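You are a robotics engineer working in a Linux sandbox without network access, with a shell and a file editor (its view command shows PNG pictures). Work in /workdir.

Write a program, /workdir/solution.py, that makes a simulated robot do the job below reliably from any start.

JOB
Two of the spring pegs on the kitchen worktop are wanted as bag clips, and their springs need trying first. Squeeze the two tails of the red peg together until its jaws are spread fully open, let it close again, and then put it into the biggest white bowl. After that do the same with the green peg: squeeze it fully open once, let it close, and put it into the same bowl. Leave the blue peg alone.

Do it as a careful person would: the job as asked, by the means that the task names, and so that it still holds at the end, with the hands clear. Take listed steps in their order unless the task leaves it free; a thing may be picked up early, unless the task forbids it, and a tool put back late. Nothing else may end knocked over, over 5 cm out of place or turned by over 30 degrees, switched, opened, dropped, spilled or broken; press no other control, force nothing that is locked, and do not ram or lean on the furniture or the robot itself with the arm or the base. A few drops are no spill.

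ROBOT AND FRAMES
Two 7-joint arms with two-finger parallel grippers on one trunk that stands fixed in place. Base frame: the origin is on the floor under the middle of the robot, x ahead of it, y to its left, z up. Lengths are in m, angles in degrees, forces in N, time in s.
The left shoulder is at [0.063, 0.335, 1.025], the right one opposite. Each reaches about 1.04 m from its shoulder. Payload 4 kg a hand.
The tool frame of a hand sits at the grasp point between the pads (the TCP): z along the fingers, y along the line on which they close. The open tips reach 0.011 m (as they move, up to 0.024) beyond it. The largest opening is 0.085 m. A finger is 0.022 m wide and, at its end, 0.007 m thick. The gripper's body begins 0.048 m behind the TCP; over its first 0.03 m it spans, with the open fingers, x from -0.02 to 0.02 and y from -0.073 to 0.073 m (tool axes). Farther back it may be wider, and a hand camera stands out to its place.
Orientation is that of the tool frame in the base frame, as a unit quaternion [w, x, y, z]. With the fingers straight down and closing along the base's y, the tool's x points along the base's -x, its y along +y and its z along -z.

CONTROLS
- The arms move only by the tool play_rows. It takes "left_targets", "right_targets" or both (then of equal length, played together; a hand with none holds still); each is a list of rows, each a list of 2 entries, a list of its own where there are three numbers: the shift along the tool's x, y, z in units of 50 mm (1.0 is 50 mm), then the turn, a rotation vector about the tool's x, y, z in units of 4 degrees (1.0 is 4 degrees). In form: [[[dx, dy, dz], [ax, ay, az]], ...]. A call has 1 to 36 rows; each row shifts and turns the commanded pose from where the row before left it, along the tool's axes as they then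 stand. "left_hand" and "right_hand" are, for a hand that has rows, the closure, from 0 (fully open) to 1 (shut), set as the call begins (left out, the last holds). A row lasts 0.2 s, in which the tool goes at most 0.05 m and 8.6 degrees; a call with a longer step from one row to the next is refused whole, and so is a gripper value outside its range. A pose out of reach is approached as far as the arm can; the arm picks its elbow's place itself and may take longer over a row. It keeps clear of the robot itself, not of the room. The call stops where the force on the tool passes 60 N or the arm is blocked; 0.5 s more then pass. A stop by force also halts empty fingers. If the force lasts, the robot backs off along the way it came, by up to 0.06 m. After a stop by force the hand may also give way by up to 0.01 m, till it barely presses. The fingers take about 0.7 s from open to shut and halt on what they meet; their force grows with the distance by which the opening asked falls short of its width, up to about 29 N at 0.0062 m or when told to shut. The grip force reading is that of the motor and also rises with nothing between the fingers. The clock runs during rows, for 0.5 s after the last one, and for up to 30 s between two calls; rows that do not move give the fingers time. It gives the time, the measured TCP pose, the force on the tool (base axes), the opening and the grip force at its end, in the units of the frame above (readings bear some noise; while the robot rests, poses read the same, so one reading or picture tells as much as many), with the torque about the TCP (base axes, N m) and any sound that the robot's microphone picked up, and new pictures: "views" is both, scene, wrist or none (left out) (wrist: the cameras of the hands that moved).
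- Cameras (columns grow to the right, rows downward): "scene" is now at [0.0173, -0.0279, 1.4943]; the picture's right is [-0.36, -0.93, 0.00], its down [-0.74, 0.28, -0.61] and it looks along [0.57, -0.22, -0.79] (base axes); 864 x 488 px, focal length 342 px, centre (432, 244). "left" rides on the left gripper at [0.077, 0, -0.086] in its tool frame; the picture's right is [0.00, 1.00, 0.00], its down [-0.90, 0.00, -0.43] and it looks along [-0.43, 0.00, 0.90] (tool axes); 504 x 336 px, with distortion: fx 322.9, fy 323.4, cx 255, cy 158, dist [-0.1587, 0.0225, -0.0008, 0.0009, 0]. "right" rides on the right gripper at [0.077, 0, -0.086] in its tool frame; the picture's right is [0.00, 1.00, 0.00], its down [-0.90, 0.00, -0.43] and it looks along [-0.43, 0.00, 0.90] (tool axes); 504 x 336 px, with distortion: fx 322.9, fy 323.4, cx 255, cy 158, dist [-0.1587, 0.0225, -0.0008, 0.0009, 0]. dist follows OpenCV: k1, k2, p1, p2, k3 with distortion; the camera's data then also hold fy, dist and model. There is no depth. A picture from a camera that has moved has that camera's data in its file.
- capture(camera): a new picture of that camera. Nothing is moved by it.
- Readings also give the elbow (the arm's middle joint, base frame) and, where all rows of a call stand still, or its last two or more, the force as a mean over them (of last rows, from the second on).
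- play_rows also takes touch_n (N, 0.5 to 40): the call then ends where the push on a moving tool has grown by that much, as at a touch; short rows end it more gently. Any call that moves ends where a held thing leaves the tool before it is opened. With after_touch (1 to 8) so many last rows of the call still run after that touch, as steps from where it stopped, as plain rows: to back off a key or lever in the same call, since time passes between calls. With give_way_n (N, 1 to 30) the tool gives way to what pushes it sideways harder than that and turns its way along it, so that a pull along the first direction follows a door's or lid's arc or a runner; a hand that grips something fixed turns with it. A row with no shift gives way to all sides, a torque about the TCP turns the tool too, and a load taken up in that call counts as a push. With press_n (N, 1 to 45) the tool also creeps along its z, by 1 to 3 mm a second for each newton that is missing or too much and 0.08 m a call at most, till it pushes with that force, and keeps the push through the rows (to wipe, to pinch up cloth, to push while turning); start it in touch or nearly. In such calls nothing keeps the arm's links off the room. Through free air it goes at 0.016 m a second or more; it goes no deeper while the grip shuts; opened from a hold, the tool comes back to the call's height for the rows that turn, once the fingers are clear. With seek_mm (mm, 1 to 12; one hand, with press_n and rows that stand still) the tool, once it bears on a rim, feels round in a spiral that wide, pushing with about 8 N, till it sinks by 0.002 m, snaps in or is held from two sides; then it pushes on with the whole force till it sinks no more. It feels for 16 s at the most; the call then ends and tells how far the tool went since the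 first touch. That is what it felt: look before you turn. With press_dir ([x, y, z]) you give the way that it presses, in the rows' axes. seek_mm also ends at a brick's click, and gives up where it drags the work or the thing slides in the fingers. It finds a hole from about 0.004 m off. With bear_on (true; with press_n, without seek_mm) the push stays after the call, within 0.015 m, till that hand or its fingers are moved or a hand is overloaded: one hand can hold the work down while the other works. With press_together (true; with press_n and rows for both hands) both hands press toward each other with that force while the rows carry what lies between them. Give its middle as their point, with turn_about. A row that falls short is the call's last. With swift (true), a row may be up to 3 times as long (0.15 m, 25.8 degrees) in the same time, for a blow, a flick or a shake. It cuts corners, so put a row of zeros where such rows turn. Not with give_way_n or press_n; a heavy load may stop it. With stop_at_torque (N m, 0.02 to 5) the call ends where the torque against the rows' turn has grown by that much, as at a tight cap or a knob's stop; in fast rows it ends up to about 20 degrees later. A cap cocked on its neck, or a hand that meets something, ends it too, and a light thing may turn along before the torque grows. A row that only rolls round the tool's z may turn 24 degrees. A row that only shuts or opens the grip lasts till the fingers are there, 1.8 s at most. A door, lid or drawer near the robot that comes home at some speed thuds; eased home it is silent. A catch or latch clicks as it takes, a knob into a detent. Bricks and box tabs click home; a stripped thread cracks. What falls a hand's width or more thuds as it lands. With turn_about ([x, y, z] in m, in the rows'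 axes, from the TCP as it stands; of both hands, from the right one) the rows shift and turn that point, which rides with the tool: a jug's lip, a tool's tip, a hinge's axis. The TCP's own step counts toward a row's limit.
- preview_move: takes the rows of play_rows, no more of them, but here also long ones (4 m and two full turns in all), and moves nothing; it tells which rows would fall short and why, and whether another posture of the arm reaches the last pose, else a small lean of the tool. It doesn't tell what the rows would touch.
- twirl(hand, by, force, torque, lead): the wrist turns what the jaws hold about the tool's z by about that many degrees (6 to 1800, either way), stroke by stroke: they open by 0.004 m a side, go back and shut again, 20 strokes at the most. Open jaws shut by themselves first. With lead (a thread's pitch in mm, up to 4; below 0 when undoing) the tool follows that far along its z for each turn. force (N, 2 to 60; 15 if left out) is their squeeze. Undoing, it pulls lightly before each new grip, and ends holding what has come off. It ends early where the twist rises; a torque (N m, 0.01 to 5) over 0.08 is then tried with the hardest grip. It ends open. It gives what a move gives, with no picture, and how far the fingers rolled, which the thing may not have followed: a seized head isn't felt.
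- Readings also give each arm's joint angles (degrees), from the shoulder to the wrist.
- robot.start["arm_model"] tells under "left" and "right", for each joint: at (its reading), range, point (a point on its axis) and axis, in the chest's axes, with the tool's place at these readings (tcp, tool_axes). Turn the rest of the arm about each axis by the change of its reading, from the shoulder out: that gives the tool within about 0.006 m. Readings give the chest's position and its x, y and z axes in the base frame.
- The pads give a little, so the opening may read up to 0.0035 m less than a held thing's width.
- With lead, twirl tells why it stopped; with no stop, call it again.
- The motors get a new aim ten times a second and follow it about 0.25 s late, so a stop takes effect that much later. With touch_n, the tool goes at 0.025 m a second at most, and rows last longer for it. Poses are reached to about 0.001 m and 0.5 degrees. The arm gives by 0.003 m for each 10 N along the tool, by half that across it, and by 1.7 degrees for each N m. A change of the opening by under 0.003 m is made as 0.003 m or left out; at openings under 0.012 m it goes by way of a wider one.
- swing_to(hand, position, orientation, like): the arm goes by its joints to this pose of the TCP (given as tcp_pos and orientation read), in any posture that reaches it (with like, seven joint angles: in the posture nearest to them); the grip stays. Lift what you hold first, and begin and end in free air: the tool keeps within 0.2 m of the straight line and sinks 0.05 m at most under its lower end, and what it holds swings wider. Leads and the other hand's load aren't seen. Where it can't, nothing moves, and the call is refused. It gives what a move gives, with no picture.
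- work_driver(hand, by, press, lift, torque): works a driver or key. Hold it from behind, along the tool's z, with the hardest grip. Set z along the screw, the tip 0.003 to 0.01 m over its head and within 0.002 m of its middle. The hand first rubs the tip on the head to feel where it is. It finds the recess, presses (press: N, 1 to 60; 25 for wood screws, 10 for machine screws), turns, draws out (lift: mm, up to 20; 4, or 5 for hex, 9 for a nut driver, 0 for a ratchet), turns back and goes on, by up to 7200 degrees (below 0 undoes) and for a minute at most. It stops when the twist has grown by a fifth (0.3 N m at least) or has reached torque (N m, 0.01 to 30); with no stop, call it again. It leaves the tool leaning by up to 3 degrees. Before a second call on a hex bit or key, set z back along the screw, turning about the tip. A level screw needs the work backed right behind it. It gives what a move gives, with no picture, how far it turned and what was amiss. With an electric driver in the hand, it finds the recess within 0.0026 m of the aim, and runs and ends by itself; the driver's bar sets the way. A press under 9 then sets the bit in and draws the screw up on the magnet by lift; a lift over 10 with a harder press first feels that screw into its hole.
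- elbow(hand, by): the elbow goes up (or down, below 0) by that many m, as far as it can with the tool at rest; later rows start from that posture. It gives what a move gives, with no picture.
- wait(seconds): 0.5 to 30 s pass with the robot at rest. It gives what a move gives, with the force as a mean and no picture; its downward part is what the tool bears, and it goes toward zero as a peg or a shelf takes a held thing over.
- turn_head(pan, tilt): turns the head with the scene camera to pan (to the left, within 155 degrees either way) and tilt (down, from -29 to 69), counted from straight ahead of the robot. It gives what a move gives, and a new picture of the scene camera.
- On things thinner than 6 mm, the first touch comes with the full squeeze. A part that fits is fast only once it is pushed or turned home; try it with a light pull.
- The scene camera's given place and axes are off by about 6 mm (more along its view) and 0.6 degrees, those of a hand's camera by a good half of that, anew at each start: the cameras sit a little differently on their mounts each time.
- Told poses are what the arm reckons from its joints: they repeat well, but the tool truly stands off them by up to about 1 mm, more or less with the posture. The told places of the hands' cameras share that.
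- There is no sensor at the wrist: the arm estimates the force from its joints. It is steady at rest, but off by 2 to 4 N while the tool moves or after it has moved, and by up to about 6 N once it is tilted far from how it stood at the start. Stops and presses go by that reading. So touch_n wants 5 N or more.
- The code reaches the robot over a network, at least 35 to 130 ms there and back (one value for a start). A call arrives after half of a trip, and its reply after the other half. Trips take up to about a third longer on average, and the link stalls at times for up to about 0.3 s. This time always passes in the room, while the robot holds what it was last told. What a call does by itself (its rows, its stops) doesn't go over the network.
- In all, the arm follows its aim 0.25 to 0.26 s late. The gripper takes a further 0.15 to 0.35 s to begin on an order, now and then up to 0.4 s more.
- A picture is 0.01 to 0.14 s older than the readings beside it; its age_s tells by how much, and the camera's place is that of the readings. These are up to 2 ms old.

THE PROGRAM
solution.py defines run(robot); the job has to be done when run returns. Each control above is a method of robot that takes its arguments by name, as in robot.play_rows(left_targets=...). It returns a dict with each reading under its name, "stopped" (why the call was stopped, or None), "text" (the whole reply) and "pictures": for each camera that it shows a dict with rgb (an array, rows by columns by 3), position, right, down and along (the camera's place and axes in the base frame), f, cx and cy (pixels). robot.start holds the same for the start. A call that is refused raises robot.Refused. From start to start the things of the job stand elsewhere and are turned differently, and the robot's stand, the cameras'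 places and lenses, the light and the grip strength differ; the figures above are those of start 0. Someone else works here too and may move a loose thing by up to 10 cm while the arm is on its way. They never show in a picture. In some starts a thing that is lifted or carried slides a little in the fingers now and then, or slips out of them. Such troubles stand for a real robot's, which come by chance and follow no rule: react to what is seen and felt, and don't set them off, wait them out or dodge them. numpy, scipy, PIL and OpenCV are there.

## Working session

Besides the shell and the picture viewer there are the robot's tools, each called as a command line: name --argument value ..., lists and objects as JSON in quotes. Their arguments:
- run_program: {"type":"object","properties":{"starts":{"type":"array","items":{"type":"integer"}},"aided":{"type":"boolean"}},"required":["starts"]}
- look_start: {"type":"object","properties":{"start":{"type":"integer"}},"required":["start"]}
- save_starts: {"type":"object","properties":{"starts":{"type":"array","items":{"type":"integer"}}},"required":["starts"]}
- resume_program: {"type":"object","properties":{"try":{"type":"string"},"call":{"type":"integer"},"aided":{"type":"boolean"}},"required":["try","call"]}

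Start 0 reads:
time: 0.0
left_tcp_pos: [0.3631, 0.0975, 1.1926]
left_orientation: [0.0, 0.0, 1.0, -0.001]
left_force: [0.0, 0.0, 0.0]
left_torque: [0.0, 0.0, 0.0]
left_width: 0.0851
left_grip_force: 0.0
left_joint angles: [31.4, 10.4, -7.6, 68.1, 1.3, 101.6, 141.4]
left_elbow: [0.127, 0.2952, 1.4389]
right_tcp_pos: [0.3453, -0.1494, 1.1719]
right_orientation: [0.0, 0.001, 1.0, 0.0]
right_force: [0.0, 0.0, 0.0]
right_torque: [0.0, 0.0, 0.0]
right_width: 0.0851
right_grip_force: 0.1
right_joint angles: [28.4, 3.6, -4.1, 79.7, 0.3, 96.8, 147.5]
right_elbow: [0.085, -0.322, 1.4451]
chest position: [-0.0001, -0.0001, 1.0248]
chest axes: [[1.0, -0.0004, 0.0], [0.0004, 1.0, 0.0], [0.0, 0.0, 1.0]]
head pan, tilt: [-20.9, 52.2]
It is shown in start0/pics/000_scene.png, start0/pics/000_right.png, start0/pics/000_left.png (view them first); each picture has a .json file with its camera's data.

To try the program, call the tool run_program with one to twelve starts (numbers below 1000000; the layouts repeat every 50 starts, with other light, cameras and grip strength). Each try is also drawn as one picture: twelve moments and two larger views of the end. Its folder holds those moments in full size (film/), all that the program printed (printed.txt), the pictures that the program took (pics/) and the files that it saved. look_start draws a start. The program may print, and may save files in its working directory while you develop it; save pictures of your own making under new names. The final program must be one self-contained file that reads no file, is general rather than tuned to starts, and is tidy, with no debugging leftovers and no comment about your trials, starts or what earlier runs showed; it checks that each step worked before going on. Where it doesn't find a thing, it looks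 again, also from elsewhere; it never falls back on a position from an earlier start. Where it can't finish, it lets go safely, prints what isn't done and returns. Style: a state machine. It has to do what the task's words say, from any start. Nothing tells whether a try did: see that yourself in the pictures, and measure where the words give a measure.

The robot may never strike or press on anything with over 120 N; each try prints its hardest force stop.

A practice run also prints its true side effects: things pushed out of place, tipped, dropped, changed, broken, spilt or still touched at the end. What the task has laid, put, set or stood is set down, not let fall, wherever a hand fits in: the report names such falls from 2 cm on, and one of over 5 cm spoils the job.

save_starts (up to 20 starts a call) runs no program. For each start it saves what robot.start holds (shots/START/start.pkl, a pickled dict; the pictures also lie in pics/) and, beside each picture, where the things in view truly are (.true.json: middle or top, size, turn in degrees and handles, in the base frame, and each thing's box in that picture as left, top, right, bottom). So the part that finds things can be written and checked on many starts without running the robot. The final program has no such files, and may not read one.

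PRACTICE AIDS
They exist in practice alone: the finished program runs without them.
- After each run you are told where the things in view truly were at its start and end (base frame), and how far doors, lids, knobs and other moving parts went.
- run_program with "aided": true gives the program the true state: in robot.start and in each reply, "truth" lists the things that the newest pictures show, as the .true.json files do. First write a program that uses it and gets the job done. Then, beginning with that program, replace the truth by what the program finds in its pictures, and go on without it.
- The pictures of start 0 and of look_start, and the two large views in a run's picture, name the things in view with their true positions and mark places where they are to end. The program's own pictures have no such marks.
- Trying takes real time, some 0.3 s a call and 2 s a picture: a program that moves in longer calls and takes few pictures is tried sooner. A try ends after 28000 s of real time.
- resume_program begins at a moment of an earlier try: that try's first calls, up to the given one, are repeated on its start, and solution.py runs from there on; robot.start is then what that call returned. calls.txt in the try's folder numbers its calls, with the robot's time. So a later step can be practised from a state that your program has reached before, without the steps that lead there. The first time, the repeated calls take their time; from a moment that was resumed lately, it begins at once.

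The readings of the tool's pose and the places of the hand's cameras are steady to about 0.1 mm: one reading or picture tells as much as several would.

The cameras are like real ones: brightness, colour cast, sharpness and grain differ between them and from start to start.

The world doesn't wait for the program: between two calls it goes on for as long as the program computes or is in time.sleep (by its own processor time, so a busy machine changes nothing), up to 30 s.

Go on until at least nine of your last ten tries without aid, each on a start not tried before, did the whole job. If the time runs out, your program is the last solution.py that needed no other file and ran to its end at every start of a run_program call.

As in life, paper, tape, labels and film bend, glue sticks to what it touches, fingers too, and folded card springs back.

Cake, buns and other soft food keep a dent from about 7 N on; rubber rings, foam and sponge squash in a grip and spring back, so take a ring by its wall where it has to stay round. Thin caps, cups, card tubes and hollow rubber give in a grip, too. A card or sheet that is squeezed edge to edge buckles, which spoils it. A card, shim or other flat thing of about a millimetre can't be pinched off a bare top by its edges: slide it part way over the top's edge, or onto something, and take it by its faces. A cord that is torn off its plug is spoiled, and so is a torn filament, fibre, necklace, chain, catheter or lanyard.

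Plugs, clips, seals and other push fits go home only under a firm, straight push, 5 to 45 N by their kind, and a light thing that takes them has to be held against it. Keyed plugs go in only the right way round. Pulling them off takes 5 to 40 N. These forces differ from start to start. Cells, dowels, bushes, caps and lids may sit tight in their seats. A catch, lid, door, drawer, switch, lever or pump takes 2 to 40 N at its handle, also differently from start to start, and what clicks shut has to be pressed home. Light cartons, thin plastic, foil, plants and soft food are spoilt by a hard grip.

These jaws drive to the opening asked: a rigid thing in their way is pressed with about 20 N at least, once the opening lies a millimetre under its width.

```bash
cd /workdir; ls -laR . | head -50; cat start0/pics/*.json; nproc; free -g; python3 -c "import cv2, scipy, numpy; print(cv2.__version__, scipy.__version__, numpy.__version__)"
```

```text
.:
total 16
drwxr-xr-x  4 agent agent 4096 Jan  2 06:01 .
drwxr-xr-x 22 root  root  4096 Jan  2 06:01 ..
drwxr-xr-x  2 agent agent 4096 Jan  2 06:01 pics
drwxr-xr-x  3 agent agent 4096 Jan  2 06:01 start0

./pics:
total 8
drwxr-xr-x 2 agent agent 4096 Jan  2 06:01 .
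drwxr-xr-x 4 agent agent 4096 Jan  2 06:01 ..

./start0:
total 12
drwxr-xr-x 3 agent agent 4096 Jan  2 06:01 .
drwxr-xr-x 4 agent agent 4096 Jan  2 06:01 ..
drwxr-xr-x 2 agent agent 4096 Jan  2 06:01 pics

./start0/pics:
total 1180
drwxr-xr-x 2 agent agent   4096 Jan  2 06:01 .
drwxr-xr-x 3 agent agent   4096 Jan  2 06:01 ..
-rw-r--r-- 1 agent agent    273 Jan  1  1970 000_left.json
-rw-r--r-- 1 agent agent 280826 Jan  1  1970 000_left.png
-rw-r--r-- 1 agent agent    272 Jan  1  1970 000_right.json
-rw-r--r-- 1 agent agent 233638 Jan  1  1970 000_right.png
-rw-r--r-- 1 agent agent    199 Jan  1  1970 000_scene.json
-rw-r--r-- 1 agent agent 664764 Jan  1  1970 000_scene.png
{"position": [0.2873, 0.0969, 1.279], "right": [0.0012, 1.0, -0.0014], "down": [0.903, -0.0005, 0.4298], "along": [0.4298, -0.0018, -0.903], "f": 322.9, "cx": 255.0, "cy": 158.0, "fy": 323.4, "dist": [-0.1587, 0.0225, -0.0008, 0.0009, 0], "model": "radial", "age_s": 0.036}{"position": [0.2685, -0.1495, 1.2587], "right": [0.0013, 1.0, -0.0005], "down": [0.9028, -0.0009, 0.43], "along": [0.43, -0.001, -0.9028], "f": 322.9, "cx": 255.0, "cy": 158.0, "fy": 323.4, "dist": [-0.1587, 0.0225, -0.0008, 0.0009, 0], "model": "radial", "age_s": 0.056}{"position": [0.0173, -0.0279, 1.4943], "right": [-0.3568, -0.9342, 0.0], "down": [-0.7386, 0.2821, -0.6123], "along": [0.572, -0.2185, -0.7906], "f": 341.9, "cx": 432.0, "cy": 244.0, "age_s": 0.055}2
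               total        used        free      shared  buff/cache   available
Mem:               3           0           3           0           0           3
Swap:              0           0           0
4.12.0 1.16.1 2.3.5
```

View /workdir/start0/pics/000_scene.png

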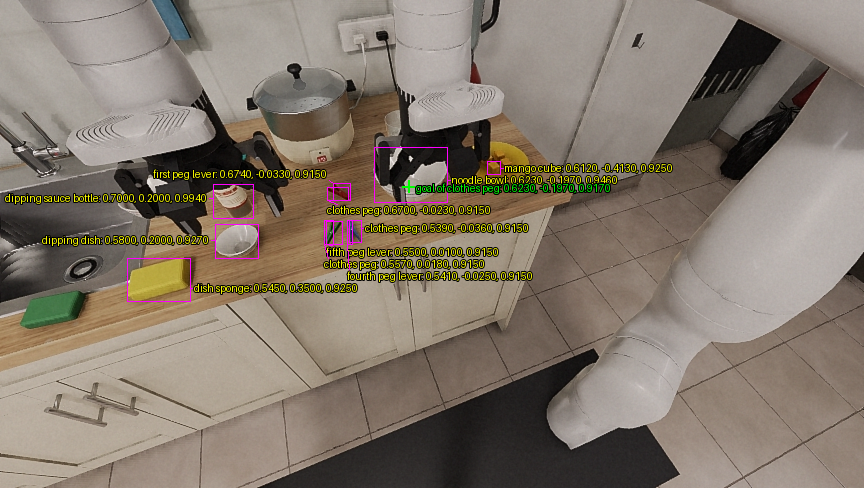

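View /workdir/start0/pics/000_right.png

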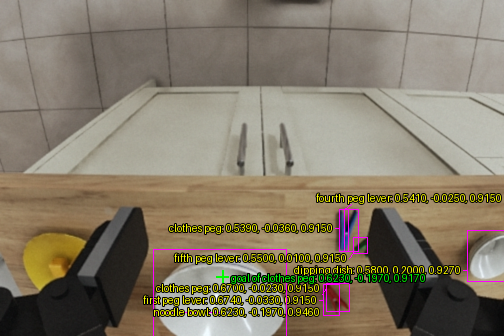

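View /workdir/start0/pics/000_left.png

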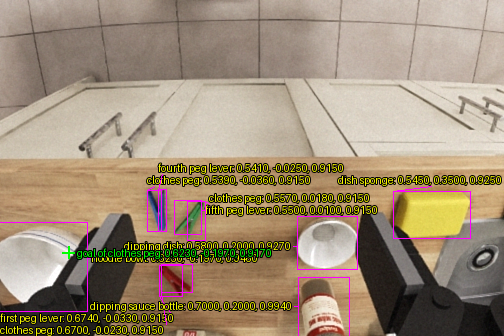

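save_starts --starts '[0,1,2,3,4,5,6,7,8,9,10,11,12,13,14,15,16,17,18,19]'

```text
shots/0: start.pkl, pics/000_scene.true.json, pics/000_right.true.json, pics/000_left.true.json
shots/1: start.pkl, pics/000_scene.true.json, pics/000_right.true.json, pics/000_left.true.json
shots/2: start.pkl, pics/000_scene.true.json, pics/000_right.true.json, pics/000_left.true.json
shots/3: start.pkl, pics/000_scene.true.json, pics/000_right.true.json, pics/000_left.true.json
shots/4: start.pkl, pics/000_scene.true.json, pics/000_right.true.json, pics/000_left.true.json
shots/5: start.pkl, pics/000_scene.true.json, pics/000_right.true.json, pics/000_left.true.json
shots/6: start.pkl, pics/000_scene.true.json, pics/000_right.true.json, pics/000_left.true.json
shots/7: start.pkl, pics/000_scene.true.json, pics/000_right.true.json, pics/000_left.true.json
shots/8: start.pkl, pics/000_scene.true.json, pics/000_right.true.json, pics/000_left.true.json
shots/9: start.pkl, pics/000_scene.true.json, pics/000_right.true.json, pics/000_left.true.json
shots/10: start.pkl, pics/000_scene.true.json, pics/000_right.true.json, pics/000_left.true.json
shots/11: start.pkl, pics/000_scene.true.json, pics/000_right.true.json, pics/000_left.true.json
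shots/12: start.pkl, pics/000_scene.true.json, pics/000_right.true.json, pics/000_left.true.json
shots/13: start.pkl, pics/000_scene.true.json, pics/000_right.true.json, pics/000_left.true.json
shots/14: start.pkl, pics/000_scene.true.json, pics/000_right.true.json, pics/000_left.true.json
shots/15: start.pkl, pics/000_scene.true.json, pics/000_right.true.json, pics/000_left.true.json
shots/16: start.pkl, pics/000_scene.true.json, pics/000_right.true.json, pics/000_left.true.json
shots/17: start.pkl, pics/000_scene.true.json, pics/000_right.true.json, pics/000_left.true.json
shots/18: start.pkl, pics/000_scene.true.json, pics/000_right.true.json, pics/000_left.true.json
shots/19: start.pkl, pics/000_scene.true.json, pics/000_right.true.json, pics/000_left.true.json
```

```bash
cd /workdir; ls shots/0 shots/0/pics; cat shots/0/pics/000_scene.true.json; python3 -c "
import pickle
s=pickle.load(open('shots/0/start.pkl','rb'))
for k,v in s.items():
    if k=='pictures':
        for c,p in v.items(): print(c,{a:(b if a!='rgb' else b.shape) for a,b in p.items()})
    else: print(k,repr(v))
"
```

```text
shots/0:
pics
start.pkl

shots/0/pics:
000_left.json
000_left.png
000_left.true.json
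000_right.json
000_right.png
000_right.true.json
000_scene.json
000_scene.png
000_scene.true.json
{"time_s": 0.0, "things": [{"name": "first peg lever", "centre": [0.674, -0.033, 0.915], "moves": "turns", "axis": [0.0, 0.0, 1.0], "pivot": [0.67, -0.029, 0.915], "now": -0.0, "shut_open": [0.0, 24.0], "box": [333, 183, 350, 200]}, {"name": "clothes peg", "centre": [0.67, -0.023, 0.915], "size": [0.062, 0.011, 0.011], "yaw": 30.0, "tilt": 0, "foot_top_z": [0.91, 0.921], "box": [327, 187, 348, 200]}, {"name": "noodle bowl", "centre": [0.623, -0.197, 0.946], "size": [0.17, 0.162, 0.071], "yaw": 123.0, "tilt": 0, "foot_top_z": [0.91, 0.981], "box": [374, 147, 447, 202]}, {"name": "fifth peg lever", "centre": [0.55, 0.01, 0.915], "moves": "turns", "axis": [0.0, 0.0, 1.0], "pivot": [0.551, 0.015, 0.915], "now": -0.0, "shut_open": [0.0, 24.0], "box": [326, 221, 342, 244]}, {"name": "clothes peg", "centre": [0.557, 0.018, 0.915], "size": [0.062, 0.011, 0.011], "yaw": -32.0, "tilt": 0, "foot_top_z": [0.91, 0.921], "box": [324, 220, 333, 244]}, {"name": "clothes peg", "centre": [0.539, -0.036, 0.915], "size": [0.062, 0.011, 0.011], "yaw": 180.0, "tilt": 0, "foot_top_z": [0.91, 0.921], "box": [349, 220, 361, 242]}, {"name": "fourth peg lever", "centre": [0.541, -0.025, 0.915], "moves": "turns", "axis": [0.0, 0.0, 1.0], "pivot": [0.542, -0.03, 0.915], "now": -0.0, "shut_open": [0.0, 24.0], "box": [347, 220, 352, 244]}, {"name": "dipping dish", "centre": [0.58, 0.2, 0.927], "size": [0.084, 0.08, 0.033], "yaw": 180.0, "tilt": 0, "foot_top_z": [0.91, 0.943], "box": [215, 224, 258, 258]}, {"name": "dish sponge", "centre": [0.545, 0.35, 0.925], "corners": [[0.516, 0.304, 0.927], [0.574, 0.304, 0.923], [0.574, 0.395, 0.927], [0.516, 0.395, 0.927]], "top_z": 0.94, "box": [127, 258, 190, 301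]}, {"name": "dipping sauce bottle", "centre": [0.7, 0.2, 0.994], "size": [0.054, 0.054, 0.168], "yaw": -90.0, "tilt": 0, "foot_top_z": [0.91, 1.078], "box": [213, 184, 253, 218]}, {"name": "mango cube", "centre": [0.612, -0.413, 0.925], "size": [0.026, 0.024, 0.022], "yaw": -171.0, "tilt": 0, "foot_top_z": [0.914, 0.936], "box": [487, 161, 500, 174]}]}stopped None
text 'time: 0.0\nleft_tcp_pos: [0.3631, 0.0975, 1.1926]\nleft_orientation: [0.0, 0.0, 1.0, -0.001]\nleft_force: [0.0, 0.0, 0.0]\nleft_torque: [0.0, 0.0, 0.0]\nleft_width: 0.0851\nleft_grip_force: 0.0\nleft_joint angles: [31.4, 10.4, -7.6, 68.1, 1.3, 101.6, 141.4]\nleft_elbow: [0.127, 0.2952, 1.4389]\nright_tcp_pos: [0.3453, -0.1494, 1.1719]\nright_orientation: [0.0, 0.001, 1.0, 0.0]\nright_force: [0.0, 0.0, 0.0]\nright_torque: [0.0, 0.0, 0.0]\nright_width: 0.0851\nright_grip_force: 0.1\nright_joint angles: [28.4, 3.6, -4.1, 79.7, 0.3, 96.8, 147.5]\nright_elbow: [0.085, -0.322, 1.4451]\nchest position: [-0.0001, -0.0001, 1.0248]\nchest axes: [[1.0, -0.0004, 0.0], [0.0004, 1.0, 0.0], [0.0, 0.0, 1.0]]\nhead pan, tilt: [-20.9, 52.2]'
time 0.0
left_tcp_pos [0.3631, 0.0975, 1.1926]
left_orientation [0.0, 0.0, 1.0, -0.001]
left_force [0.0, 0.0, 0.0]
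left_torque [0.0, 0.0, 0.0]
left_width 0.0851
left_grip_force 0.0
left_joint angles [31.4, 10.4, -7.6, 68.1, 1.3, 101.6, 141.4]
left_elbow [0.127, 0.2952, 1.4389]
right_tcp_pos [0.3453, -0.1494, 1.1719]
right_orientation [0.0, 0.001, 1.0, 0.0]
right_force [0.0, 0.0, 0.0]
right_torque [0.0, 0.0, 0.0]
right_width 0.0851
right_grip_force 0.1
right_joint angles [28.4, 3.6, -4.1, 79.7, 0.3, 96.8, 147.5]
right_elbow [0.085, -0.322, 1.4451]
chest position [-0.0001, -0.0001, 1.0248]
chest axes [[1.0, -0.0004, 0.0], [0.0004, 1.0, 0.0], [0.0, 0.0, 1.0]]
head pan, tilt [-20.9, 52.2]
scene {'position': array([ 0.0173, -0.0279,  1.4943]), 'right': array([-0.3568, -0.9342,  0.    ]), 'down': array([-0.7386,  0.2821, -0.6123]), 'along': array([ 0.572 , -0.2185, -0.7906]), 'f': 341.9, 'cx': 432.0, 'cy': 244.0, 'age_s': 0.055, 'rgb': (488, 864, 3)}
right {'position': array([ 0.2685, -0.1495,  1.2587]), 'right': array([ 1.3e-03,  1.0e+00, -5.0e-04]), 'down': array([ 9.028e-01, -9.000e-04,  4.300e-01]), 'along': array([ 0.43  , -0.001 , -0.9028]), 'f': 322.9, 'cx': 255.0, 'cy': 158.0, 'fy': 323.4, 'dist': array([-0.1587,  0.0225, -0.0008,  0.0009,  0.    ]), 'model': 'radial', 'age_s': 0.056, 'rgb': (336, 504, 3)}
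left {'position': array([0.2873, 0.0969, 1.279 ]), 'right': array([ 0.0012,  1.    , -0.0014]), 'down': array([ 9.030e-01, -5.000e-04,  4.298e-01]), 'along': array([ 0.4298, -0.0018, -0.903 ]), 'f': 322.9, 'cx': 255.0, 'cy': 158.0, 'fy': 323.4, 'dist': array([-0.1587,  0.0225, -0.0008,  0.0009,  0.    ]), 'model': 'radial', 'age_s': 0.036, 'rgb': (336, 504, 3)}
arm_model {'left': {'at': [31.42, 10.41, -7.61, 68.07, 1.33, 101.6, 141.36], 'range': [[-175.0, 175.0], [-126.0, 126.0], [-175.0, 175.0], [2.0, 145.0], [-175.0, 175.0], [-117.0, 117.0], [-175.0, 175.0]], 'point': [[0.06, 0.33, -0.1284], [0.0628, 0.3346, 0.0], [0.0986, 0.3202, 0.2069], [0.127, 0.2954, 0.414], [0.2825, 0.163, 0.4561], [0.3635, 0.0981, 0.4774], [0.3633, 0.0978, 0.3099]], 'axis': [[0.0, 0.0, -1.0], [0.5213, 0.8534, 0.0], [0.1543, -0.0942, 0.9835], [0.6279, 0.7779, -0.0239], [0.7653, -0.6115, 0.2011], [0.6244, 0.7811, -0.0013], [-0.0007, -0.0011, -1.0]], 'slides': [False, False, False, False, False, False, False], 'tcp': [0.3632, 0.0976, 0.1679], 'tool_axes': [[-1.0, 0.0001, 0.0007], [0.0001, 1.0, -0.0011], [-0.0007, -0.0011, -1.0]]}, 'right': {'at': [28.37, 3.63, -4.11, 79.65, 0.26, 96.76, 147.53], 'range': [[-175.0, 175.0], [-126.0, 126.0], [-175.0, 175.0], [2.0, 145.0], [-175.0, 175.0], [-117.0, 117.0], [-175.0, 175.0]], 'point': [[0.06, -0.33, -0.1284], [0.0626, -0.3347, 0.0], [0.0773, -0.334, 0.21], [0.0856, -0.3223, 0.4199], [0.2569, -0.2059, 0.4444], [0.3456, -0.1493, 0.4568], [0.3454, -0.1492, 0.2893]], 'axis': [[0.0, 0.0, 1.0], [-0.4751, 0.8799, 0.0], [-0.0557, -0.0301, -0.998], [-0.5368, 0.8437, 0.0045], [-0.8382, -0.5327, -0.1171], [-0.5364, 0.844, 0.0001], [0.0006, 0.0003, 1.0]], 'slides': [False, False, False, False, False, False, False], 'tcp': [0.3453, -0.1493, 0.1473], 'tool_axes': [[-1.0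, 0.0006, 0.0006], [0.0006, 1.0, -0.0003], [-0.0006, -0.0003, -1.0]]}}
```

```bash
cd /workdir; mkdir -p dev; python3 -c "
import pickle,json,cv2,numpy as np
ims=[]
for i in range(20):
    s=pickle.load(open(f'shots/{i}/start.pkl','rb'))
    im=s['pictures']['scene']['rgb'][:,:,::-1].copy()
    cv2.putText(im,str(i),(10,470),0,1.2,(0,0,255),2)
    ims.append(im)
    print('==',i,s['head pan, tilt'],s['left_tcp_pos'],s['right_tcp_pos'],s['chest position'])
    for t in json.load(open(f'shots/{i}/pics/000_scene.true.json'))['things']:
        print('   ',t['name'],t.get('centre'),t.get('size'),t.get('yaw'),t.get('pivot',''),t.get('shut_open',''),t.get('foot_top_z',''))
for k in range(5):
    a=ims[4*k:4*k+4]
    cv2.imwrite(f'dev/m{k}.png',np.vstack([np.hstack(a[:2]),np.hstack(a[2:])]))
"
```

```text
== 0 [-20.9, 52.2] [0.3631, 0.0975, 1.1926] [0.3453, -0.1494, 1.1719] [-0.0001, -0.0001, 1.0248]
    first peg lever [0.674, -0.033, 0.915] None None [0.67, -0.029, 0.915] [0.0, 24.0] 
    clothes peg [0.67, -0.023, 0.915] [0.062, 0.011, 0.011] 30.0   [0.91, 0.921]
    noodle bowl [0.623, -0.197, 0.946] [0.17, 0.162, 0.071] 123.0   [0.91, 0.981]
    fifth peg lever [0.55, 0.01, 0.915] None None [0.551, 0.015, 0.915] [0.0, 24.0] 
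    clothes peg [0.557, 0.018, 0.915] [0.062, 0.011, 0.011] -32.0   [0.91, 0.921]
    clothes peg [0.539, -0.036, 0.915] [0.062, 0.011, 0.011] 180.0   [0.91, 0.921]
    fourth peg lever [0.541, -0.025, 0.915] None None [0.542, -0.03, 0.915] [0.0, 24.0] 
    dipping dish [0.58, 0.2, 0.927] [0.084, 0.08, 0.033] 180.0   [0.91, 0.943]
    dish sponge [0.545, 0.35, 0.925] None None   
    dipping sauce bottle [0.7, 0.2, 0.994] [0.054, 0.054, 0.168] -90.0   [0.91, 1.078]
    mango cube [0.612, -0.413, 0.925] [0.026, 0.024, 0.022] -171.0   [0.914, 0.936]
== 1 [0.5, 40.7] [0.3404, 0.1592, 1.1979] [0.3368, -0.167, 1.1719] [0.0001, 0.0001, 1.0249]
    first peg lever [0.569, -0.056, 0.915] None None [0.57, -0.061, 0.915] [0.0, 24.0] 
    clothes peg [0.567, -0.067, 0.915] [0.062, 0.011, 0.011] -178.0   [0.91, 0.921]
    noodle bowl [0.651, -0.217, 0.946] [0.17, 0.162, 0.071] -73.0   [0.91, 0.981]
    fifth peg lever [0.654, 0.082, 0.915] None None [0.656, 0.077, 0.915] [0.0, 24.0] 
    clothes peg [0.654, 0.071, 0.915] [0.062, 0.011, 0.011] -166.0   [0.91, 0.921]
    clothes peg [0.589, -0.036, 0.915] [0.062, 0.011, 0.011] 180.0   [0.91, 0.921]
    fourth peg lever [0.591, -0.025, 0.915] None None [0.592, -0.03, 0.915] [0.0, 24.0] 
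    dipping dish [0.63, 0.2, 0.927] [0.084, 0.08, 0.033] 180.0   [0.91, 0.943]
    dish sponge [0.595, 0.35, 0.925] None None   
    dipping sauce bottle lid [0.75, 0.2, 1.073] [0.034, 0.034, 0.016] -90.0   [1.065, 1.081]
== 2 [-7.6, 45.4] [0.3153, 0.2053, 1.2312] [0.3556, -0.1226, 1.172] [0.0, -0.0001, 1.0246]
    first peg lever [0.731, 0.227, 0.915] None None [0.734, 0.224, 0.915] [0.0, 24.0] 
    clothes peg [0.733, 0.217, 0.915] [0.062, 0.011, 0.011] -156.0   [0.91, 0.921]
    noodle bowl [0.556, -0.113, 0.946] [0.17, 0.162, 0.071] 177.0   [0.91, 0.981]
    fifth peg lever [0.734, 0.129, 0.915] None None [0.73, 0.127, 0.915] [0.0, 24.0] 
    clothes peg [0.723, 0.128, 0.915] [0.062, 0.011, 0.011] 106.0   [0.91, 0.921]
    clothes peg [0.539, 0.064, 0.915] [0.062, 0.011, 0.011] 180.0   [0.91, 0.921]
    fourth peg lever [0.541, 0.075, 0.915] None None [0.542, 0.07, 0.915] [0.0, 24.0] 
    mango cube [0.612, -0.313, 0.925] [0.026, 0.024, 0.022] -171.0   [0.914, 0.936]
    dipping dish [0.58, 0.3, 0.927] [0.084, 0.08, 0.033] 180.0   [0.91, 0.943]
    mango cube [0.613, -0.348, 0.925] [0.026, 0.024, 0.022] -176.0   [0.914, 0.936]
    dipping sauce bottle lid [0.7, 0.3, 1.073] [0.034, 0.034, 0.016] -90.0   [1.065, 1.081]
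    mango cube [0.65, -0.312, 0.925] [0.026, 0.024, 0.022] -169.0   [0.914, 0.936]
    mango plate [0.63, -0.33, 0.919] [0.17, 0.162, 0.019] 171.0   [0.91, 0.929]
    mango cube [0.649, -0.349, 0.925] [0.026, 0.024, 0.022] 180.0   [0.914, 0.936]
== 3 [7.9, 32.5] [0.3468, 0.1466, 1.1716] [0.3545, -0.1249, 1.1712] [0.0, -0.0001, 1.0248]
    first peg lever [0.717, 0.086, 0.915] None None [0.713, 0.09, 0.915] [0.0, 24.0] 
    clothes peg [0.713, 0.096, 0.915] [0.062, 0.011, 0.011] 30.0   [0.91, 0.921]
    noodle bowl [0.69, -0.12, 0.946] [0.17, 0.162, 0.071] 171.0   [0.91, 0.981]
    fifth peg lever [0.544, 0.089, 0.915] None None [0.548, 0.09, 0.915] [0.0, 24.0] 
    clothes peg [0.553, 0.086, 0.915] [0.062, 0.011, 0.011] -100.0   [0.91, 0.921]
    fourth peg lever [0.591, 0.025, 0.915] None None [0.592, 0.02, 0.915] [0.0, 24.0] 
    clothes peg [0.589, 0.014, 0.915] [0.062, 0.011, 0.011] 180.0   [0.91, 0.921]
    dipping dish [0.63, 0.25, 0.927] [0.084, 0.08, 0.033] 180.0   [0.91, 0.943]
    dish sponge [0.595, 0.4, 0.925] None None   
== 4 [-17.5, 39.5] [0.3953, 0.235, 1.1724] [0.3636, -0.0959, 1.1721] [0.0001, -0.0001, 1.0248]
    first peg lever [0.681, 0.074, 0.915] None None [0.68, 0.069, 0.915] [0.0, 24.0] 
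    clothes peg [0.675, 0.065, 0.915] [0.062, 0.011, 0.011] 154.0   [0.91, 0.921]
    noodle bowl [0.63, -0.152, 0.946] [0.17, 0.162, 0.071] -142.0   [0.91, 0.981]
    fifth peg lever [0.792, 0.089, 0.915] None None [0.788, 0.089, 0.915] [0.0, 24.0] 
    clothes peg [0.783, 0.093, 0.915] [0.062, 0.011, 0.011] 77.0   [0.91, 0.921]
    dipping dish [0.63, 0.25, 0.927] [0.084, 0.08, 0.033] -180.0   [0.91, 0.943]
    dish sponge [0.595, 0.4, 0.925] None None   
    clothes peg [0.589, 0.014, 0.915] [0.062, 0.011, 0.011] -180.0   [0.91, 0.921]
    fourth peg lever [0.591, 0.025, 0.915] None None [0.592, 0.02, 0.915] [0.0, 24.0] 
    dipping sauce bottle lid [0.75, 0.25, 1.073] [0.034, 0.034, 0.016] -90.0   [1.065, 1.081]
    dipping sauce bottle [0.75, 0.25, 0.994] [0.054, 0.054, 0.168] -90.0   [0.91, 1.078]
== 5 [-5.8, 36.4] [0.3542, 0.1264, 1.2174] [0.346, -0.1471, 1.1955] [0.0001, -0.0001, 1.0248]
    first peg lever [0.89, -0.133, 0.915] None None [0.893, -0.137, 0.915] [0.0, 24.0] 
    clothes peg [0.892, -0.143, 0.915] [0.062, 0.011, 0.011] -163.0   [0.91, 0.921]
    noodle bowl [0.671, -0.203, 0.946] [0.17, 0.162, 0.071] 23.0   [0.91, 0.981]
    fifth peg lever [0.722, 0.145, 0.915] None None [0.725, 0.142, 0.915] [0.0, 24.0] 
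    clothes peg [0.724, 0.135, 0.915] [0.062, 0.011, 0.011] -157.0   [0.91, 0.921]
    clothes peg [0.589, -0.036, 0.915] [0.062, 0.011, 0.011] 180.0   [0.91, 0.921]
    fourth peg lever [0.591, -0.025, 0.915] None None [0.592, -0.03, 0.915] [0.0, 24.0] 
    dipping dish [0.63, 0.2, 0.927] [0.084, 0.08, 0.033] 180.0   [0.91, 0.943]
    dipping sauce bottle lid [0.75, 0.2, 1.073] [0.034, 0.034, 0.016] -90.0   [1.065, 1.081]
    dish sponge [0.595, 0.35, 0.925] None None   
== 6 [-4.2, 45.2] [0.3309, 0.1783, 1.22] [0.3409, -0.1594, 1.1725] [0.0002, 0.0, 1.0248]
    first peg lever [0.669, -0.012, 0.915] None None [0.669, -0.017, 0.915] [0.0, 24.0] 
    clothes peg [0.664, -0.021, 0.915] [0.062, 0.011, 0.011] 162.0   [0.91, 0.921]
    noodle bowl [0.609, -0.155, 0.946] [0.17, 0.162, 0.071] 86.0   [0.91, 0.981]
    fifth peg lever [0.617, 0.158, 0.915] None None [0.617, 0.153, 0.915] [0.0, 24.0] 
    clothes peg [0.613, 0.149, 0.915] [0.062, 0.011, 0.011] 165.0   [0.91, 0.921]
    clothes peg [0.589, 0.014, 0.915] [0.062, 0.011, 0.011] 180.0   [0.91, 0.921]
    fourth peg lever [0.591, 0.025, 0.915] None None [0.592, 0.02, 0.915] [0.0, 24.0] 
    dipping dish [0.63, 0.25, 0.927] [0.084, 0.08, 0.033] 180.0   [0.91, 0.943]
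    dipping sauce bottle lid [0.75, 0.25, 1.073] [0.034, 0.034, 0.016] -90.0   [1.065, 1.081]
== 7 [9.2, 41.0] [0.3887, 0.2461, 1.194] [0.3683, -0.0768, 1.1722] [0.0001, 0.0001, 1.0249]
    first peg lever [0.826, 0.223, 0.915] None None [0.822, 0.225, 0.915] [0.0, 24.0] 
    clothes peg [0.82, 0.231, 0.915] [0.062, 0.011, 0.011] 47.0   [0.91, 0.921]
    noodle bowl [0.676, -0.177, 0.946] [0.17, 0.162, 0.071] 94.0   [0.91, 0.981]
    fifth peg lever [0.565, 0.281, 0.915] None None [0.56, 0.279, 0.915] [0.0, 24.0] 
    clothes peg [0.554, 0.281, 0.915] [0.062, 0.011, 0.011] 98.0   [0.91, 0.921]
    clothes peg [0.589, 0.014, 0.915] [0.062, 0.011, 0.011] 180.0   [0.91, 0.921]
    fourth peg lever [0.591, 0.025, 0.915] None None [0.592, 0.02, 0.915] [0.0, 24.0] 
    dipping dish [0.63, 0.25, 0.927] [0.084, 0.08, 0.033] 180.0   [0.91, 0.943]
    dish sponge [0.595, 0.4, 0.925] None None   
    dipping sauce bottle lid [0.75, 0.25, 1.073] [0.034, 0.034, 0.016] -90.0   [1.065, 1.081]
    dipping sauce bottle [0.75, 0.25, 0.994] [0.054, 0.054, 0.168] -90.0   [0.91, 1.078]
== 8 [-18.2, 49.6] [0.351, 0.135, 1.1722] [0.3543, -0.1267, 1.1725] [0.0002, -0.0002, 1.025]
    first peg lever [0.527, 0.134, 0.915] None None [0.522, 0.133, 0.915] [0.0, 24.0] 
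    clothes peg [0.516, 0.135, 0.915] [0.062, 0.011, 0.011] 93.0   [0.91, 0.921]
    noodle bowl [0.579, -0.068, 0.946] [0.17, 0.162, 0.071] -85.0   [0.91, 0.981]
    fifth peg lever [0.722, -0.019, 0.915] None None [0.722, -0.014, 0.915] [0.0, 24.0] 
    clothes peg [0.727, -0.009, 0.915] [0.062, 0.011, 0.011] -19.0   [0.91, 0.921]
    fourth peg lever [0.541, 0.075, 0.915] None None [0.542, 0.07, 0.915] [0.0, 24.0] 
    clothes peg [0.539, 0.064, 0.915] [0.062, 0.011, 0.011] 180.0   [0.91, 0.921]
    dipping dish [0.58, 0.3, 0.927] [0.084, 0.08, 0.033] 180.0   [0.91, 0.943]
    mango cube [0.612, -0.313, 0.925] [0.026, 0.024, 0.022] -171.0   [0.914, 0.936]
    mango cube [0.613, -0.348, 0.925] [0.026, 0.024, 0.022] -176.0   [0.914, 0.936]
    mango plate [0.63, -0.33, 0.919] [0.17, 0.162, 0.019] 171.0   [0.91, 0.929]
    mango cube [0.65, -0.312, 0.925] [0.026, 0.024, 0.022] -169.0   [0.914, 0.936]
    dipping sauce bottle [0.7, 0.3, 0.994] [0.054, 0.054, 0.168] -90.0   [0.91, 1.078]
    mango cube [0.649, -0.349, 0.925] [0.026, 0.024, 0.022] 180.0   [0.914, 0.936]
    dish sponge [0.545, 0.45, 0.925] None None   
== 9 [-16.0, 50.3] [0.3512, 0.1349, 1.1712] [0.3437, -0.1532, 1.171] [-0.0001, -0.0001, 1.0249]
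    first peg lever [0.497, -0.063, 0.915] None None [0.502, -0.062, 0.915] [0.0, 24.0] 
    clothes peg [0.507, -0.066, 0.915] [0.062, 0.011, 0.011] -99.0   [0.91, 0.921]
    noodle bowl [0.64, -0.12, 0.946] [0.17, 0.162, 0.071] 171.0   [0.91, 0.981]
    fifth peg lever [0.644, 0.191, 0.915] None None [0.646, 0.186, 0.915] [0.0, 24.0] 
    clothes peg [0.644, 0.18, 0.915] [0.062, 0.011, 0.011] -167.0   [0.91, 0.921]
    fourth peg lever [0.541, 0.025, 0.915] None None [0.542, 0.02, 0.915] [0.0, 24.0] 
    clothes peg [0.539, 0.014, 0.915] [0.062, 0.011, 0.011] 180.0   [0.91, 0.921]
    dipping dish [0.58, 0.25, 0.927] [0.084, 0.08, 0.033] 180.0   [0.91, 0.943]
    dish sponge [0.545, 0.4, 0.925] None None   
    dipping sauce bottle [0.7, 0.25, 0.994] [0.054, 0.054, 0.168] -90.0   [0.91, 1.078]
    mango cube [0.613, -0.398, 0.925] [0.026, 0.024, 0.022] -176.0   [0.914, 0.936]
    mango plate [0.63, -0.38, 0.919] [0.17, 0.162, 0.019] 171.0   [0.91, 0.929]
== 10 [-4.0, 57.2] [0.3341, 0.1736, 1.2383] [0.3597, -0.11, 1.1723] [0.0002, -0.0001, 1.0248]
    first peg lever [0.624, 0.113, 0.915] None None [0.62, 0.111, 0.915] [0.0, 24.0] 
    clothes peg [0.613, 0.112, 0.915] [0.062, 0.011, 0.011] 108.0   [0.91, 0.921]
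    noodle bowl [0.539, -0.11, 0.946] [0.17, 0.162, 0.071] 90.0   [0.91, 0.981]
    fifth peg lever [0.669, 0.095, 0.915] None None [0.664, 0.094, 0.915] [0.0, 24.0] 
    clothes peg [0.658, 0.097, 0.915] [0.062, 0.011, 0.011] 90.0   [0.91, 0.921]
    clothes peg [0.539, 0.064, 0.915] [0.062, 0.011, 0.011] 180.0   [0.91, 0.921]
    fourth peg lever [0.541, 0.075, 0.915] None None [0.542, 0.07, 0.915] [0.0, 24.0] 
    mango cube [0.612, -0.313, 0.925] [0.026, 0.024, 0.022] -171.0   [0.914, 0.936]
    dipping dish [0.58, 0.3, 0.927] [0.084, 0.08, 0.033] 180.0   [0.91, 0.943]
    dipping sauce bottle lid [0.7, 0.3, 1.073] [0.034, 0.034, 0.016] -90.0   [1.065, 1.081]
    mango cube [0.613, -0.348, 0.925] [0.026, 0.024, 0.022] -176.0   [0.914, 0.936]
    mango cube [0.65, -0.312, 0.925] [0.026, 0.024, 0.022] -169.0   [0.914, 0.936]
    mango plate [0.63, -0.33, 0.919] [0.17, 0.162, 0.019] 171.0   [0.91, 0.929]
    mango cube [0.649, -0.349, 0.925] [0.026, 0.024, 0.022] 180.0   [0.914, 0.936]
== 11 [-4.3, 34.5] [0.3379, 0.1657, 1.198] [0.35, -0.137, 1.1721] [-0.0002, -0.0, 1.0248]
    first peg lever [0.617, 0.037, 0.915] None None [0.613, 0.034, 0.915] [0.0, 24.0] 
    clothes peg [0.606, 0.035, 0.915] [0.062, 0.011, 0.011] 111.0   [0.91, 0.921]
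    noodle bowl [0.6, -0.126, 0.946] [0.17, 0.162, 0.071] -93.0   [0.91, 0.981]
    fifth peg lever [0.694, 0.156, 0.915] None None [0.699, 0.158, 0.915] [0.0, 24.0] 
    clothes peg [0.705, 0.155, 0.915] [0.062, 0.011, 0.011] -84.0   [0.91, 0.921]
    clothes peg [0.539, 0.014, 0.915] [0.062, 0.011, 0.011] 180.0   [0.91, 0.921]
    fourth peg lever [0.541, 0.025, 0.915] None None [0.542, 0.02, 0.915] [0.0, 24.0] 
    dipping dish [0.58, 0.25, 0.927] [0.084, 0.08, 0.033] 180.0   [0.91, 0.943]
    dipping sauce bottle lid [0.7, 0.25, 1.073] [0.034, 0.034, 0.016] -90.0   [1.065, 1.081]
    dish sponge [0.545, 0.4, 0.925] None None   
    dipping sauce bottle [0.7, 0.25, 0.994] [0.054, 0.054, 0.168] -90.0   [0.91, 1.078]
    mango cube [0.613, -0.398, 0.925] [0.026, 0.024, 0.022] -176.0   [0.914, 0.936]
== 12 [8.3, 48.6] [0.3545, 0.1261, 1.1713] [0.3425, -0.1552, 1.1712] [-0.0, -0.0002, 1.0246]
    first peg lever [0.701, 0.016, 0.915] None None [0.704, 0.011, 0.915] [0.0, 24.0] 
    clothes peg [0.703, 0.005, 0.915] [0.062, 0.011, 0.011] -163.0   [0.91, 0.921]
    noodle bowl [0.69, -0.12, 0.946] [0.17, 0.162, 0.071] 171.0   [0.91, 0.981]
    fifth peg lever [0.613, 0.059, 0.915] None None [0.613, 0.064, 0.915] [0.0, 24.0] 
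    clothes peg [0.617, 0.069, 0.915] [0.062, 0.011, 0.011] -8.0   [0.91, 0.921]
    fourth peg lever [0.591, 0.025, 0.915] None None [0.592, 0.02, 0.915] [0.0, 24.0] 
    clothes peg [0.589, 0.014, 0.915] [0.062, 0.011, 0.011] 180.0   [0.91, 0.921]
    dipping dish [0.63, 0.25, 0.927] [0.084, 0.08, 0.033] 180.0   [0.91, 0.943]
    dish sponge [0.595, 0.4, 0.925] None None   
== 13 [-10.2, 49.4] [0.3471, 0.1449, 1.1721] [0.3597, -0.1105, 1.2118] [0.0, 0.0001, 1.0248]
    first peg lever [0.508, 0.131, 0.915] None None [0.512, 0.134, 0.915] [0.0, 24.0] 
    clothes peg [0.519, 0.133, 0.915] [0.062, 0.011, 0.011] -71.0   [0.91, 0.921]
    noodle bowl [0.648, -0.136, 0.946] [0.17, 0.162, 0.071] 0.0   [0.91, 0.981]
    fifth peg lever [0.627, 0.0, 0.915] None None [0.626, 0.005, 0.915] [0.0, 24.0] 
    clothes peg [0.629, 0.01, 0.915] [0.062, 0.011, 0.011] -4.0   [0.91, 0.921]
    fourth peg lever [0.541, 0.025, 0.915] None None [0.542, 0.02, 0.915] [0.0, 24.0] 
    clothes peg [0.539, 0.014, 0.915] [0.062, 0.011, 0.011] 180.0   [0.91, 0.921]
    dipping dish [0.58, 0.25, 0.927] [0.084, 0.08, 0.033] 180.0   [0.91, 0.943]
    dish sponge [0.545, 0.4, 0.925] None None   
    dipping sauce bottle [0.7, 0.25, 0.994] [0.054, 0.054, 0.168] -90.0   [0.91, 1.078]
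== 14 [-2.2, 53.9] [0.3778, 0.2609, 1.1726] [0.3673, -0.0792, 1.1718] [0.0001, 0.0001, 1.0247]
    first peg lever [0.682, 0.189, 0.915] None None [0.686, 0.192, 0.915] [0.0, 24.0] 
    clothes peg [0.692, 0.192, 0.915] [0.062, 0.011, 0.011] -62.0   [0.91, 0.921]
    noodle bowl [0.618, -0.078, 0.946] [0.17, 0.162, 0.071] 176.0   [0.91, 0.981]
    fifth peg lever [0.773, 0.165, 0.915] None None [0.778, 0.164, 0.915] [0.0, 24.0] 
    clothes peg [0.781, 0.158, 0.915] [0.062, 0.011, 0.011] -122.0   [0.91, 0.921]
    dipping dish [0.63, 0.3, 0.927] [0.084, 0.08, 0.033] -180.0   [0.91, 0.943]
    clothes peg [0.589, 0.064, 0.915] [0.062, 0.011, 0.011] -180.0   [0.91, 0.921]
    fourth peg lever [0.591, 0.075, 0.915] None None [0.592, 0.07, 0.915] [0.0, 24.0] 
    dish sponge [0.595, 0.45, 0.925] None None   
    dipping sauce bottle lid [0.75, 0.3, 1.073] [0.034, 0.034, 0.016] -90.0   [1.065, 1.081]
    dipping sauce bottle [0.75, 0.3, 0.994] [0.054, 0.054, 0.168] -90.0   [0.91, 1.078]
    mango cube [0.662, -0.313, 0.925] [0.026, 0.024, 0.022] -171.0   [0.914, 0.936]
== 15 [-24.7, 38.3] [0.3403, 0.1608, 1.2164] [0.3567, -0.121, 1.1723] [0.0001, 0.0, 1.0248]
    first peg lever [0.562, 0.022, 0.915] None None [0.565, 0.017, 0.915] [0.0, 24.0] 
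    clothes peg [0.564, 0.011, 0.915] [0.062, 0.011, 0.011] -160.0   [0.91, 0.921]
    noodle bowl [0.611, -0.198, 0.946] [0.17, 0.162, 0.071] -173.0   [0.91, 0.981]
    fifth peg lever [0.698, 0.158, 0.915] None None [0.699, 0.154, 0.915] [0.0, 24.0] 
    clothes peg [0.696, 0.148, 0.915] [0.062, 0.011, 0.011] 175.0   [0.91, 0.921]
    clothes peg [0.539, -0.036, 0.915] [0.062, 0.011, 0.011] 180.0   [0.91, 0.921]
    fourth peg lever [0.541, -0.025, 0.915] None None [0.542, -0.03, 0.915] [0.0, 24.0] 
    dipping dish [0.58, 0.2, 0.927] [0.084, 0.08, 0.033] 180.0   [0.91, 0.943]
    dipping sauce bottle lid [0.7, 0.2, 1.073] [0.034, 0.034, 0.016] -90.0   [1.065, 1.081]
    dish sponge [0.545, 0.35, 0.925] None None   
    dipping sauce bottle [0.7, 0.2, 0.994] [0.054, 0.054, 0.168] -90.0   [0.91, 1.078]
== 16 [-24.7, 48.8] [0.3495, 0.1396, 1.1726] [0.3387, -0.1641, 1.1727] [0.0, -0.0001, 1.0248]
    first peg lever [0.733, -0.034, 0.915] None None [0.737, -0.031, 0.915] [0.0, 24.0] 
    clothes peg [0.744, -0.031, 0.915] [0.062, 0.011, 0.011] -64.0   [0.91, 0.921]
    noodle bowl [0.589, -0.176, 0.946] [0.17, 0.162, 0.071] -162.0   [0.91, 0.981]
    fifth peg lever [0.597, 0.014, 0.915] None None [0.6, 0.018, 0.915] [0.0, 24.0] 
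    clothes peg [0.606, 0.02, 0.915] [0.062, 0.011, 0.011] -49.0   [0.91, 0.921]
    dipping dish [0.58, 0.2, 0.927] [0.084, 0.08, 0.033] 180.0   [0.91, 0.943]
    clothes peg [0.539, -0.036, 0.915] [0.062, 0.011, 0.011] 180.0   [0.91, 0.921]
    fourth peg lever [0.541, -0.025, 0.915] None None [0.542, -0.03, 0.915] [0.0, 24.0] 
    dipping sauce bottle lid [0.7, 0.2, 1.073] [0.034, 0.034, 0.016] -90.0   [1.065, 1.081]
    dish sponge [0.545, 0.35, 0.925] None None   
    dipping sauce bottle [0.7, 0.2, 0.994] [0.054, 0.054, 0.168] -90.0   [0.91, 1.078]
    mango cube [0.612, -0.413, 0.925] [0.026, 0.024, 0.022] -171.0   [0.914, 0.936]
== 17 [-3.1, 48.9] [0.3418, 0.157, 1.1724] [0.3533, -0.1294, 1.2052] [-0.0001, -0.0, 1.0246]
    first peg lever [0.714, 0.108, 0.915] None None [0.718, 0.105, 0.915] [0.0, 24.0] 
    clothes peg [0.719, 0.099, 0.915] [0.062, 0.011, 0.011] -141.0   [0.91, 0.921]
    noodle bowl [0.597, -0.147, 0.946] [0.17, 0.162, 0.071] 8.0   [0.91, 0.981]
    fifth peg lever [0.662, 0.037, 0.915] None None [0.66, 0.042, 0.915] [0.0, 24.0] 
    clothes peg [0.663, 0.047, 0.915] [0.062, 0.011, 0.011] 4.0   [0.91, 0.921]
    fourth peg lever [0.541, 0.025, 0.915] None None [0.542, 0.02, 0.915] [0.0, 24.0] 
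    clothes peg [0.539, 0.014, 0.915] [0.062, 0.011, 0.011] 180.0   [0.91, 0.921]
    dipping dish [0.58, 0.25, 0.927] [0.084, 0.08, 0.033] 180.0   [0.91, 0.943]
    dipping sauce bottle lid [0.7, 0.25, 1.073] [0.034, 0.034, 0.016] -90.0   [1.065, 1.081]
    dish sponge [0.545, 0.4, 0.925] None None   
    dipping sauce bottle [0.7, 0.25, 0.994] [0.054, 0.054, 0.168] -90.0   [0.91, 1.078]
    mango cube [0.612, -0.363, 0.925] [0.026, 0.024, 0.022] -171.0   [0.914, 0.936]
== 18 [-16.2, 39.1] [0.3551, 0.1242, 1.2035] [0.355, -0.1241, 1.1725] [0.0001, 0.0001, 1.0248]
    first peg lever [0.808, -0.097, 0.915] None None [0.81, -0.102, 0.915] [0.0, 24.0] 
    clothes peg [0.808, -0.108, 0.915] [0.062, 0.011, 0.011] -170.0   [0.91, 0.921]
    noodle bowl [0.622, -0.157, 0.946] [0.17, 0.162, 0.071] -9.0   [0.91, 0.981]
    fifth peg lever [0.576, 0.128, 0.915] None None [0.572, 0.13, 0.915] [0.0, 24.0] 
    clothes peg [0.569, 0.136, 0.915] [0.062, 0.011, 0.011] 51.0   [0.91, 0.921]
    clothes peg [0.589, 0.014, 0.915] [0.062, 0.011, 0.011] 180.0   [0.91, 0.921]
    fourth peg lever [0.591, 0.025, 0.915] None None [0.592, 0.02, 0.915] [0.0, 24.0] 
    dipping dish [0.63, 0.25, 0.927] [0.084, 0.08, 0.033] 180.0   [0.91, 0.943]
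== 19 [-3.9, 54.4] [0.3263, 0.187, 1.2436] [0.3485, -0.1413, 1.1724] [0.0, -0.0, 1.0249]
    first peg lever [0.637, 0.029, 0.915] None None [0.635, 0.033, 0.915] [0.0, 24.0] 
    clothes peg [0.637, 0.039, 0.915] [0.062, 0.011, 0.011] 9.0   [0.91, 0.921]
    noodle bowl [0.627, -0.094, 0.946] [0.17, 0.162, 0.071] -94.0   [0.91, 0.981]
    fifth peg lever [0.774, 0.2, 0.915] None None [0.773, 0.195, 0.915] [0.0, 24.0] 
    clothes peg [0.768, 0.191, 0.915] [0.062, 0.011, 0.011] 158.0   [0.91, 0.921]
    clothes peg [0.539, 0.014, 0.915] [0.062, 0.011, 0.011] 180.0   [0.91, 0.921]
    fourth peg lever [0.541, 0.025, 0.915] None None [0.542, 0.02, 0.915] [0.0, 24.0] 
    dipping dish [0.58, 0.25, 0.927] [0.084, 0.08, 0.033] 180.0   [0.91, 0.943]
    dipping sauce bottle lid [0.7, 0.25, 1.073] [0.034, 0.034, 0.016] -90.0   [1.065, 1.081]
    mango cube [0.612, -0.363, 0.925] [0.026, 0.024, 0.022] -171.0   [0.914, 0.936]
    dish sponge [0.545, 0.4, 0.925] None None   
    mango cube [0.613, -0.398, 0.925] [0.026, 0.024, 0.022] -176.0   [0.914, 0.936]
    mango cube [0.65, -0.362, 0.925] [0.026, 0.024, 0.022] -169.0   [0.914, 0.936]
    mango plate [0.63, -0.38, 0.919] [0.17, 0.162, 0.019] 171.0   [0.91, 0.929]
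```

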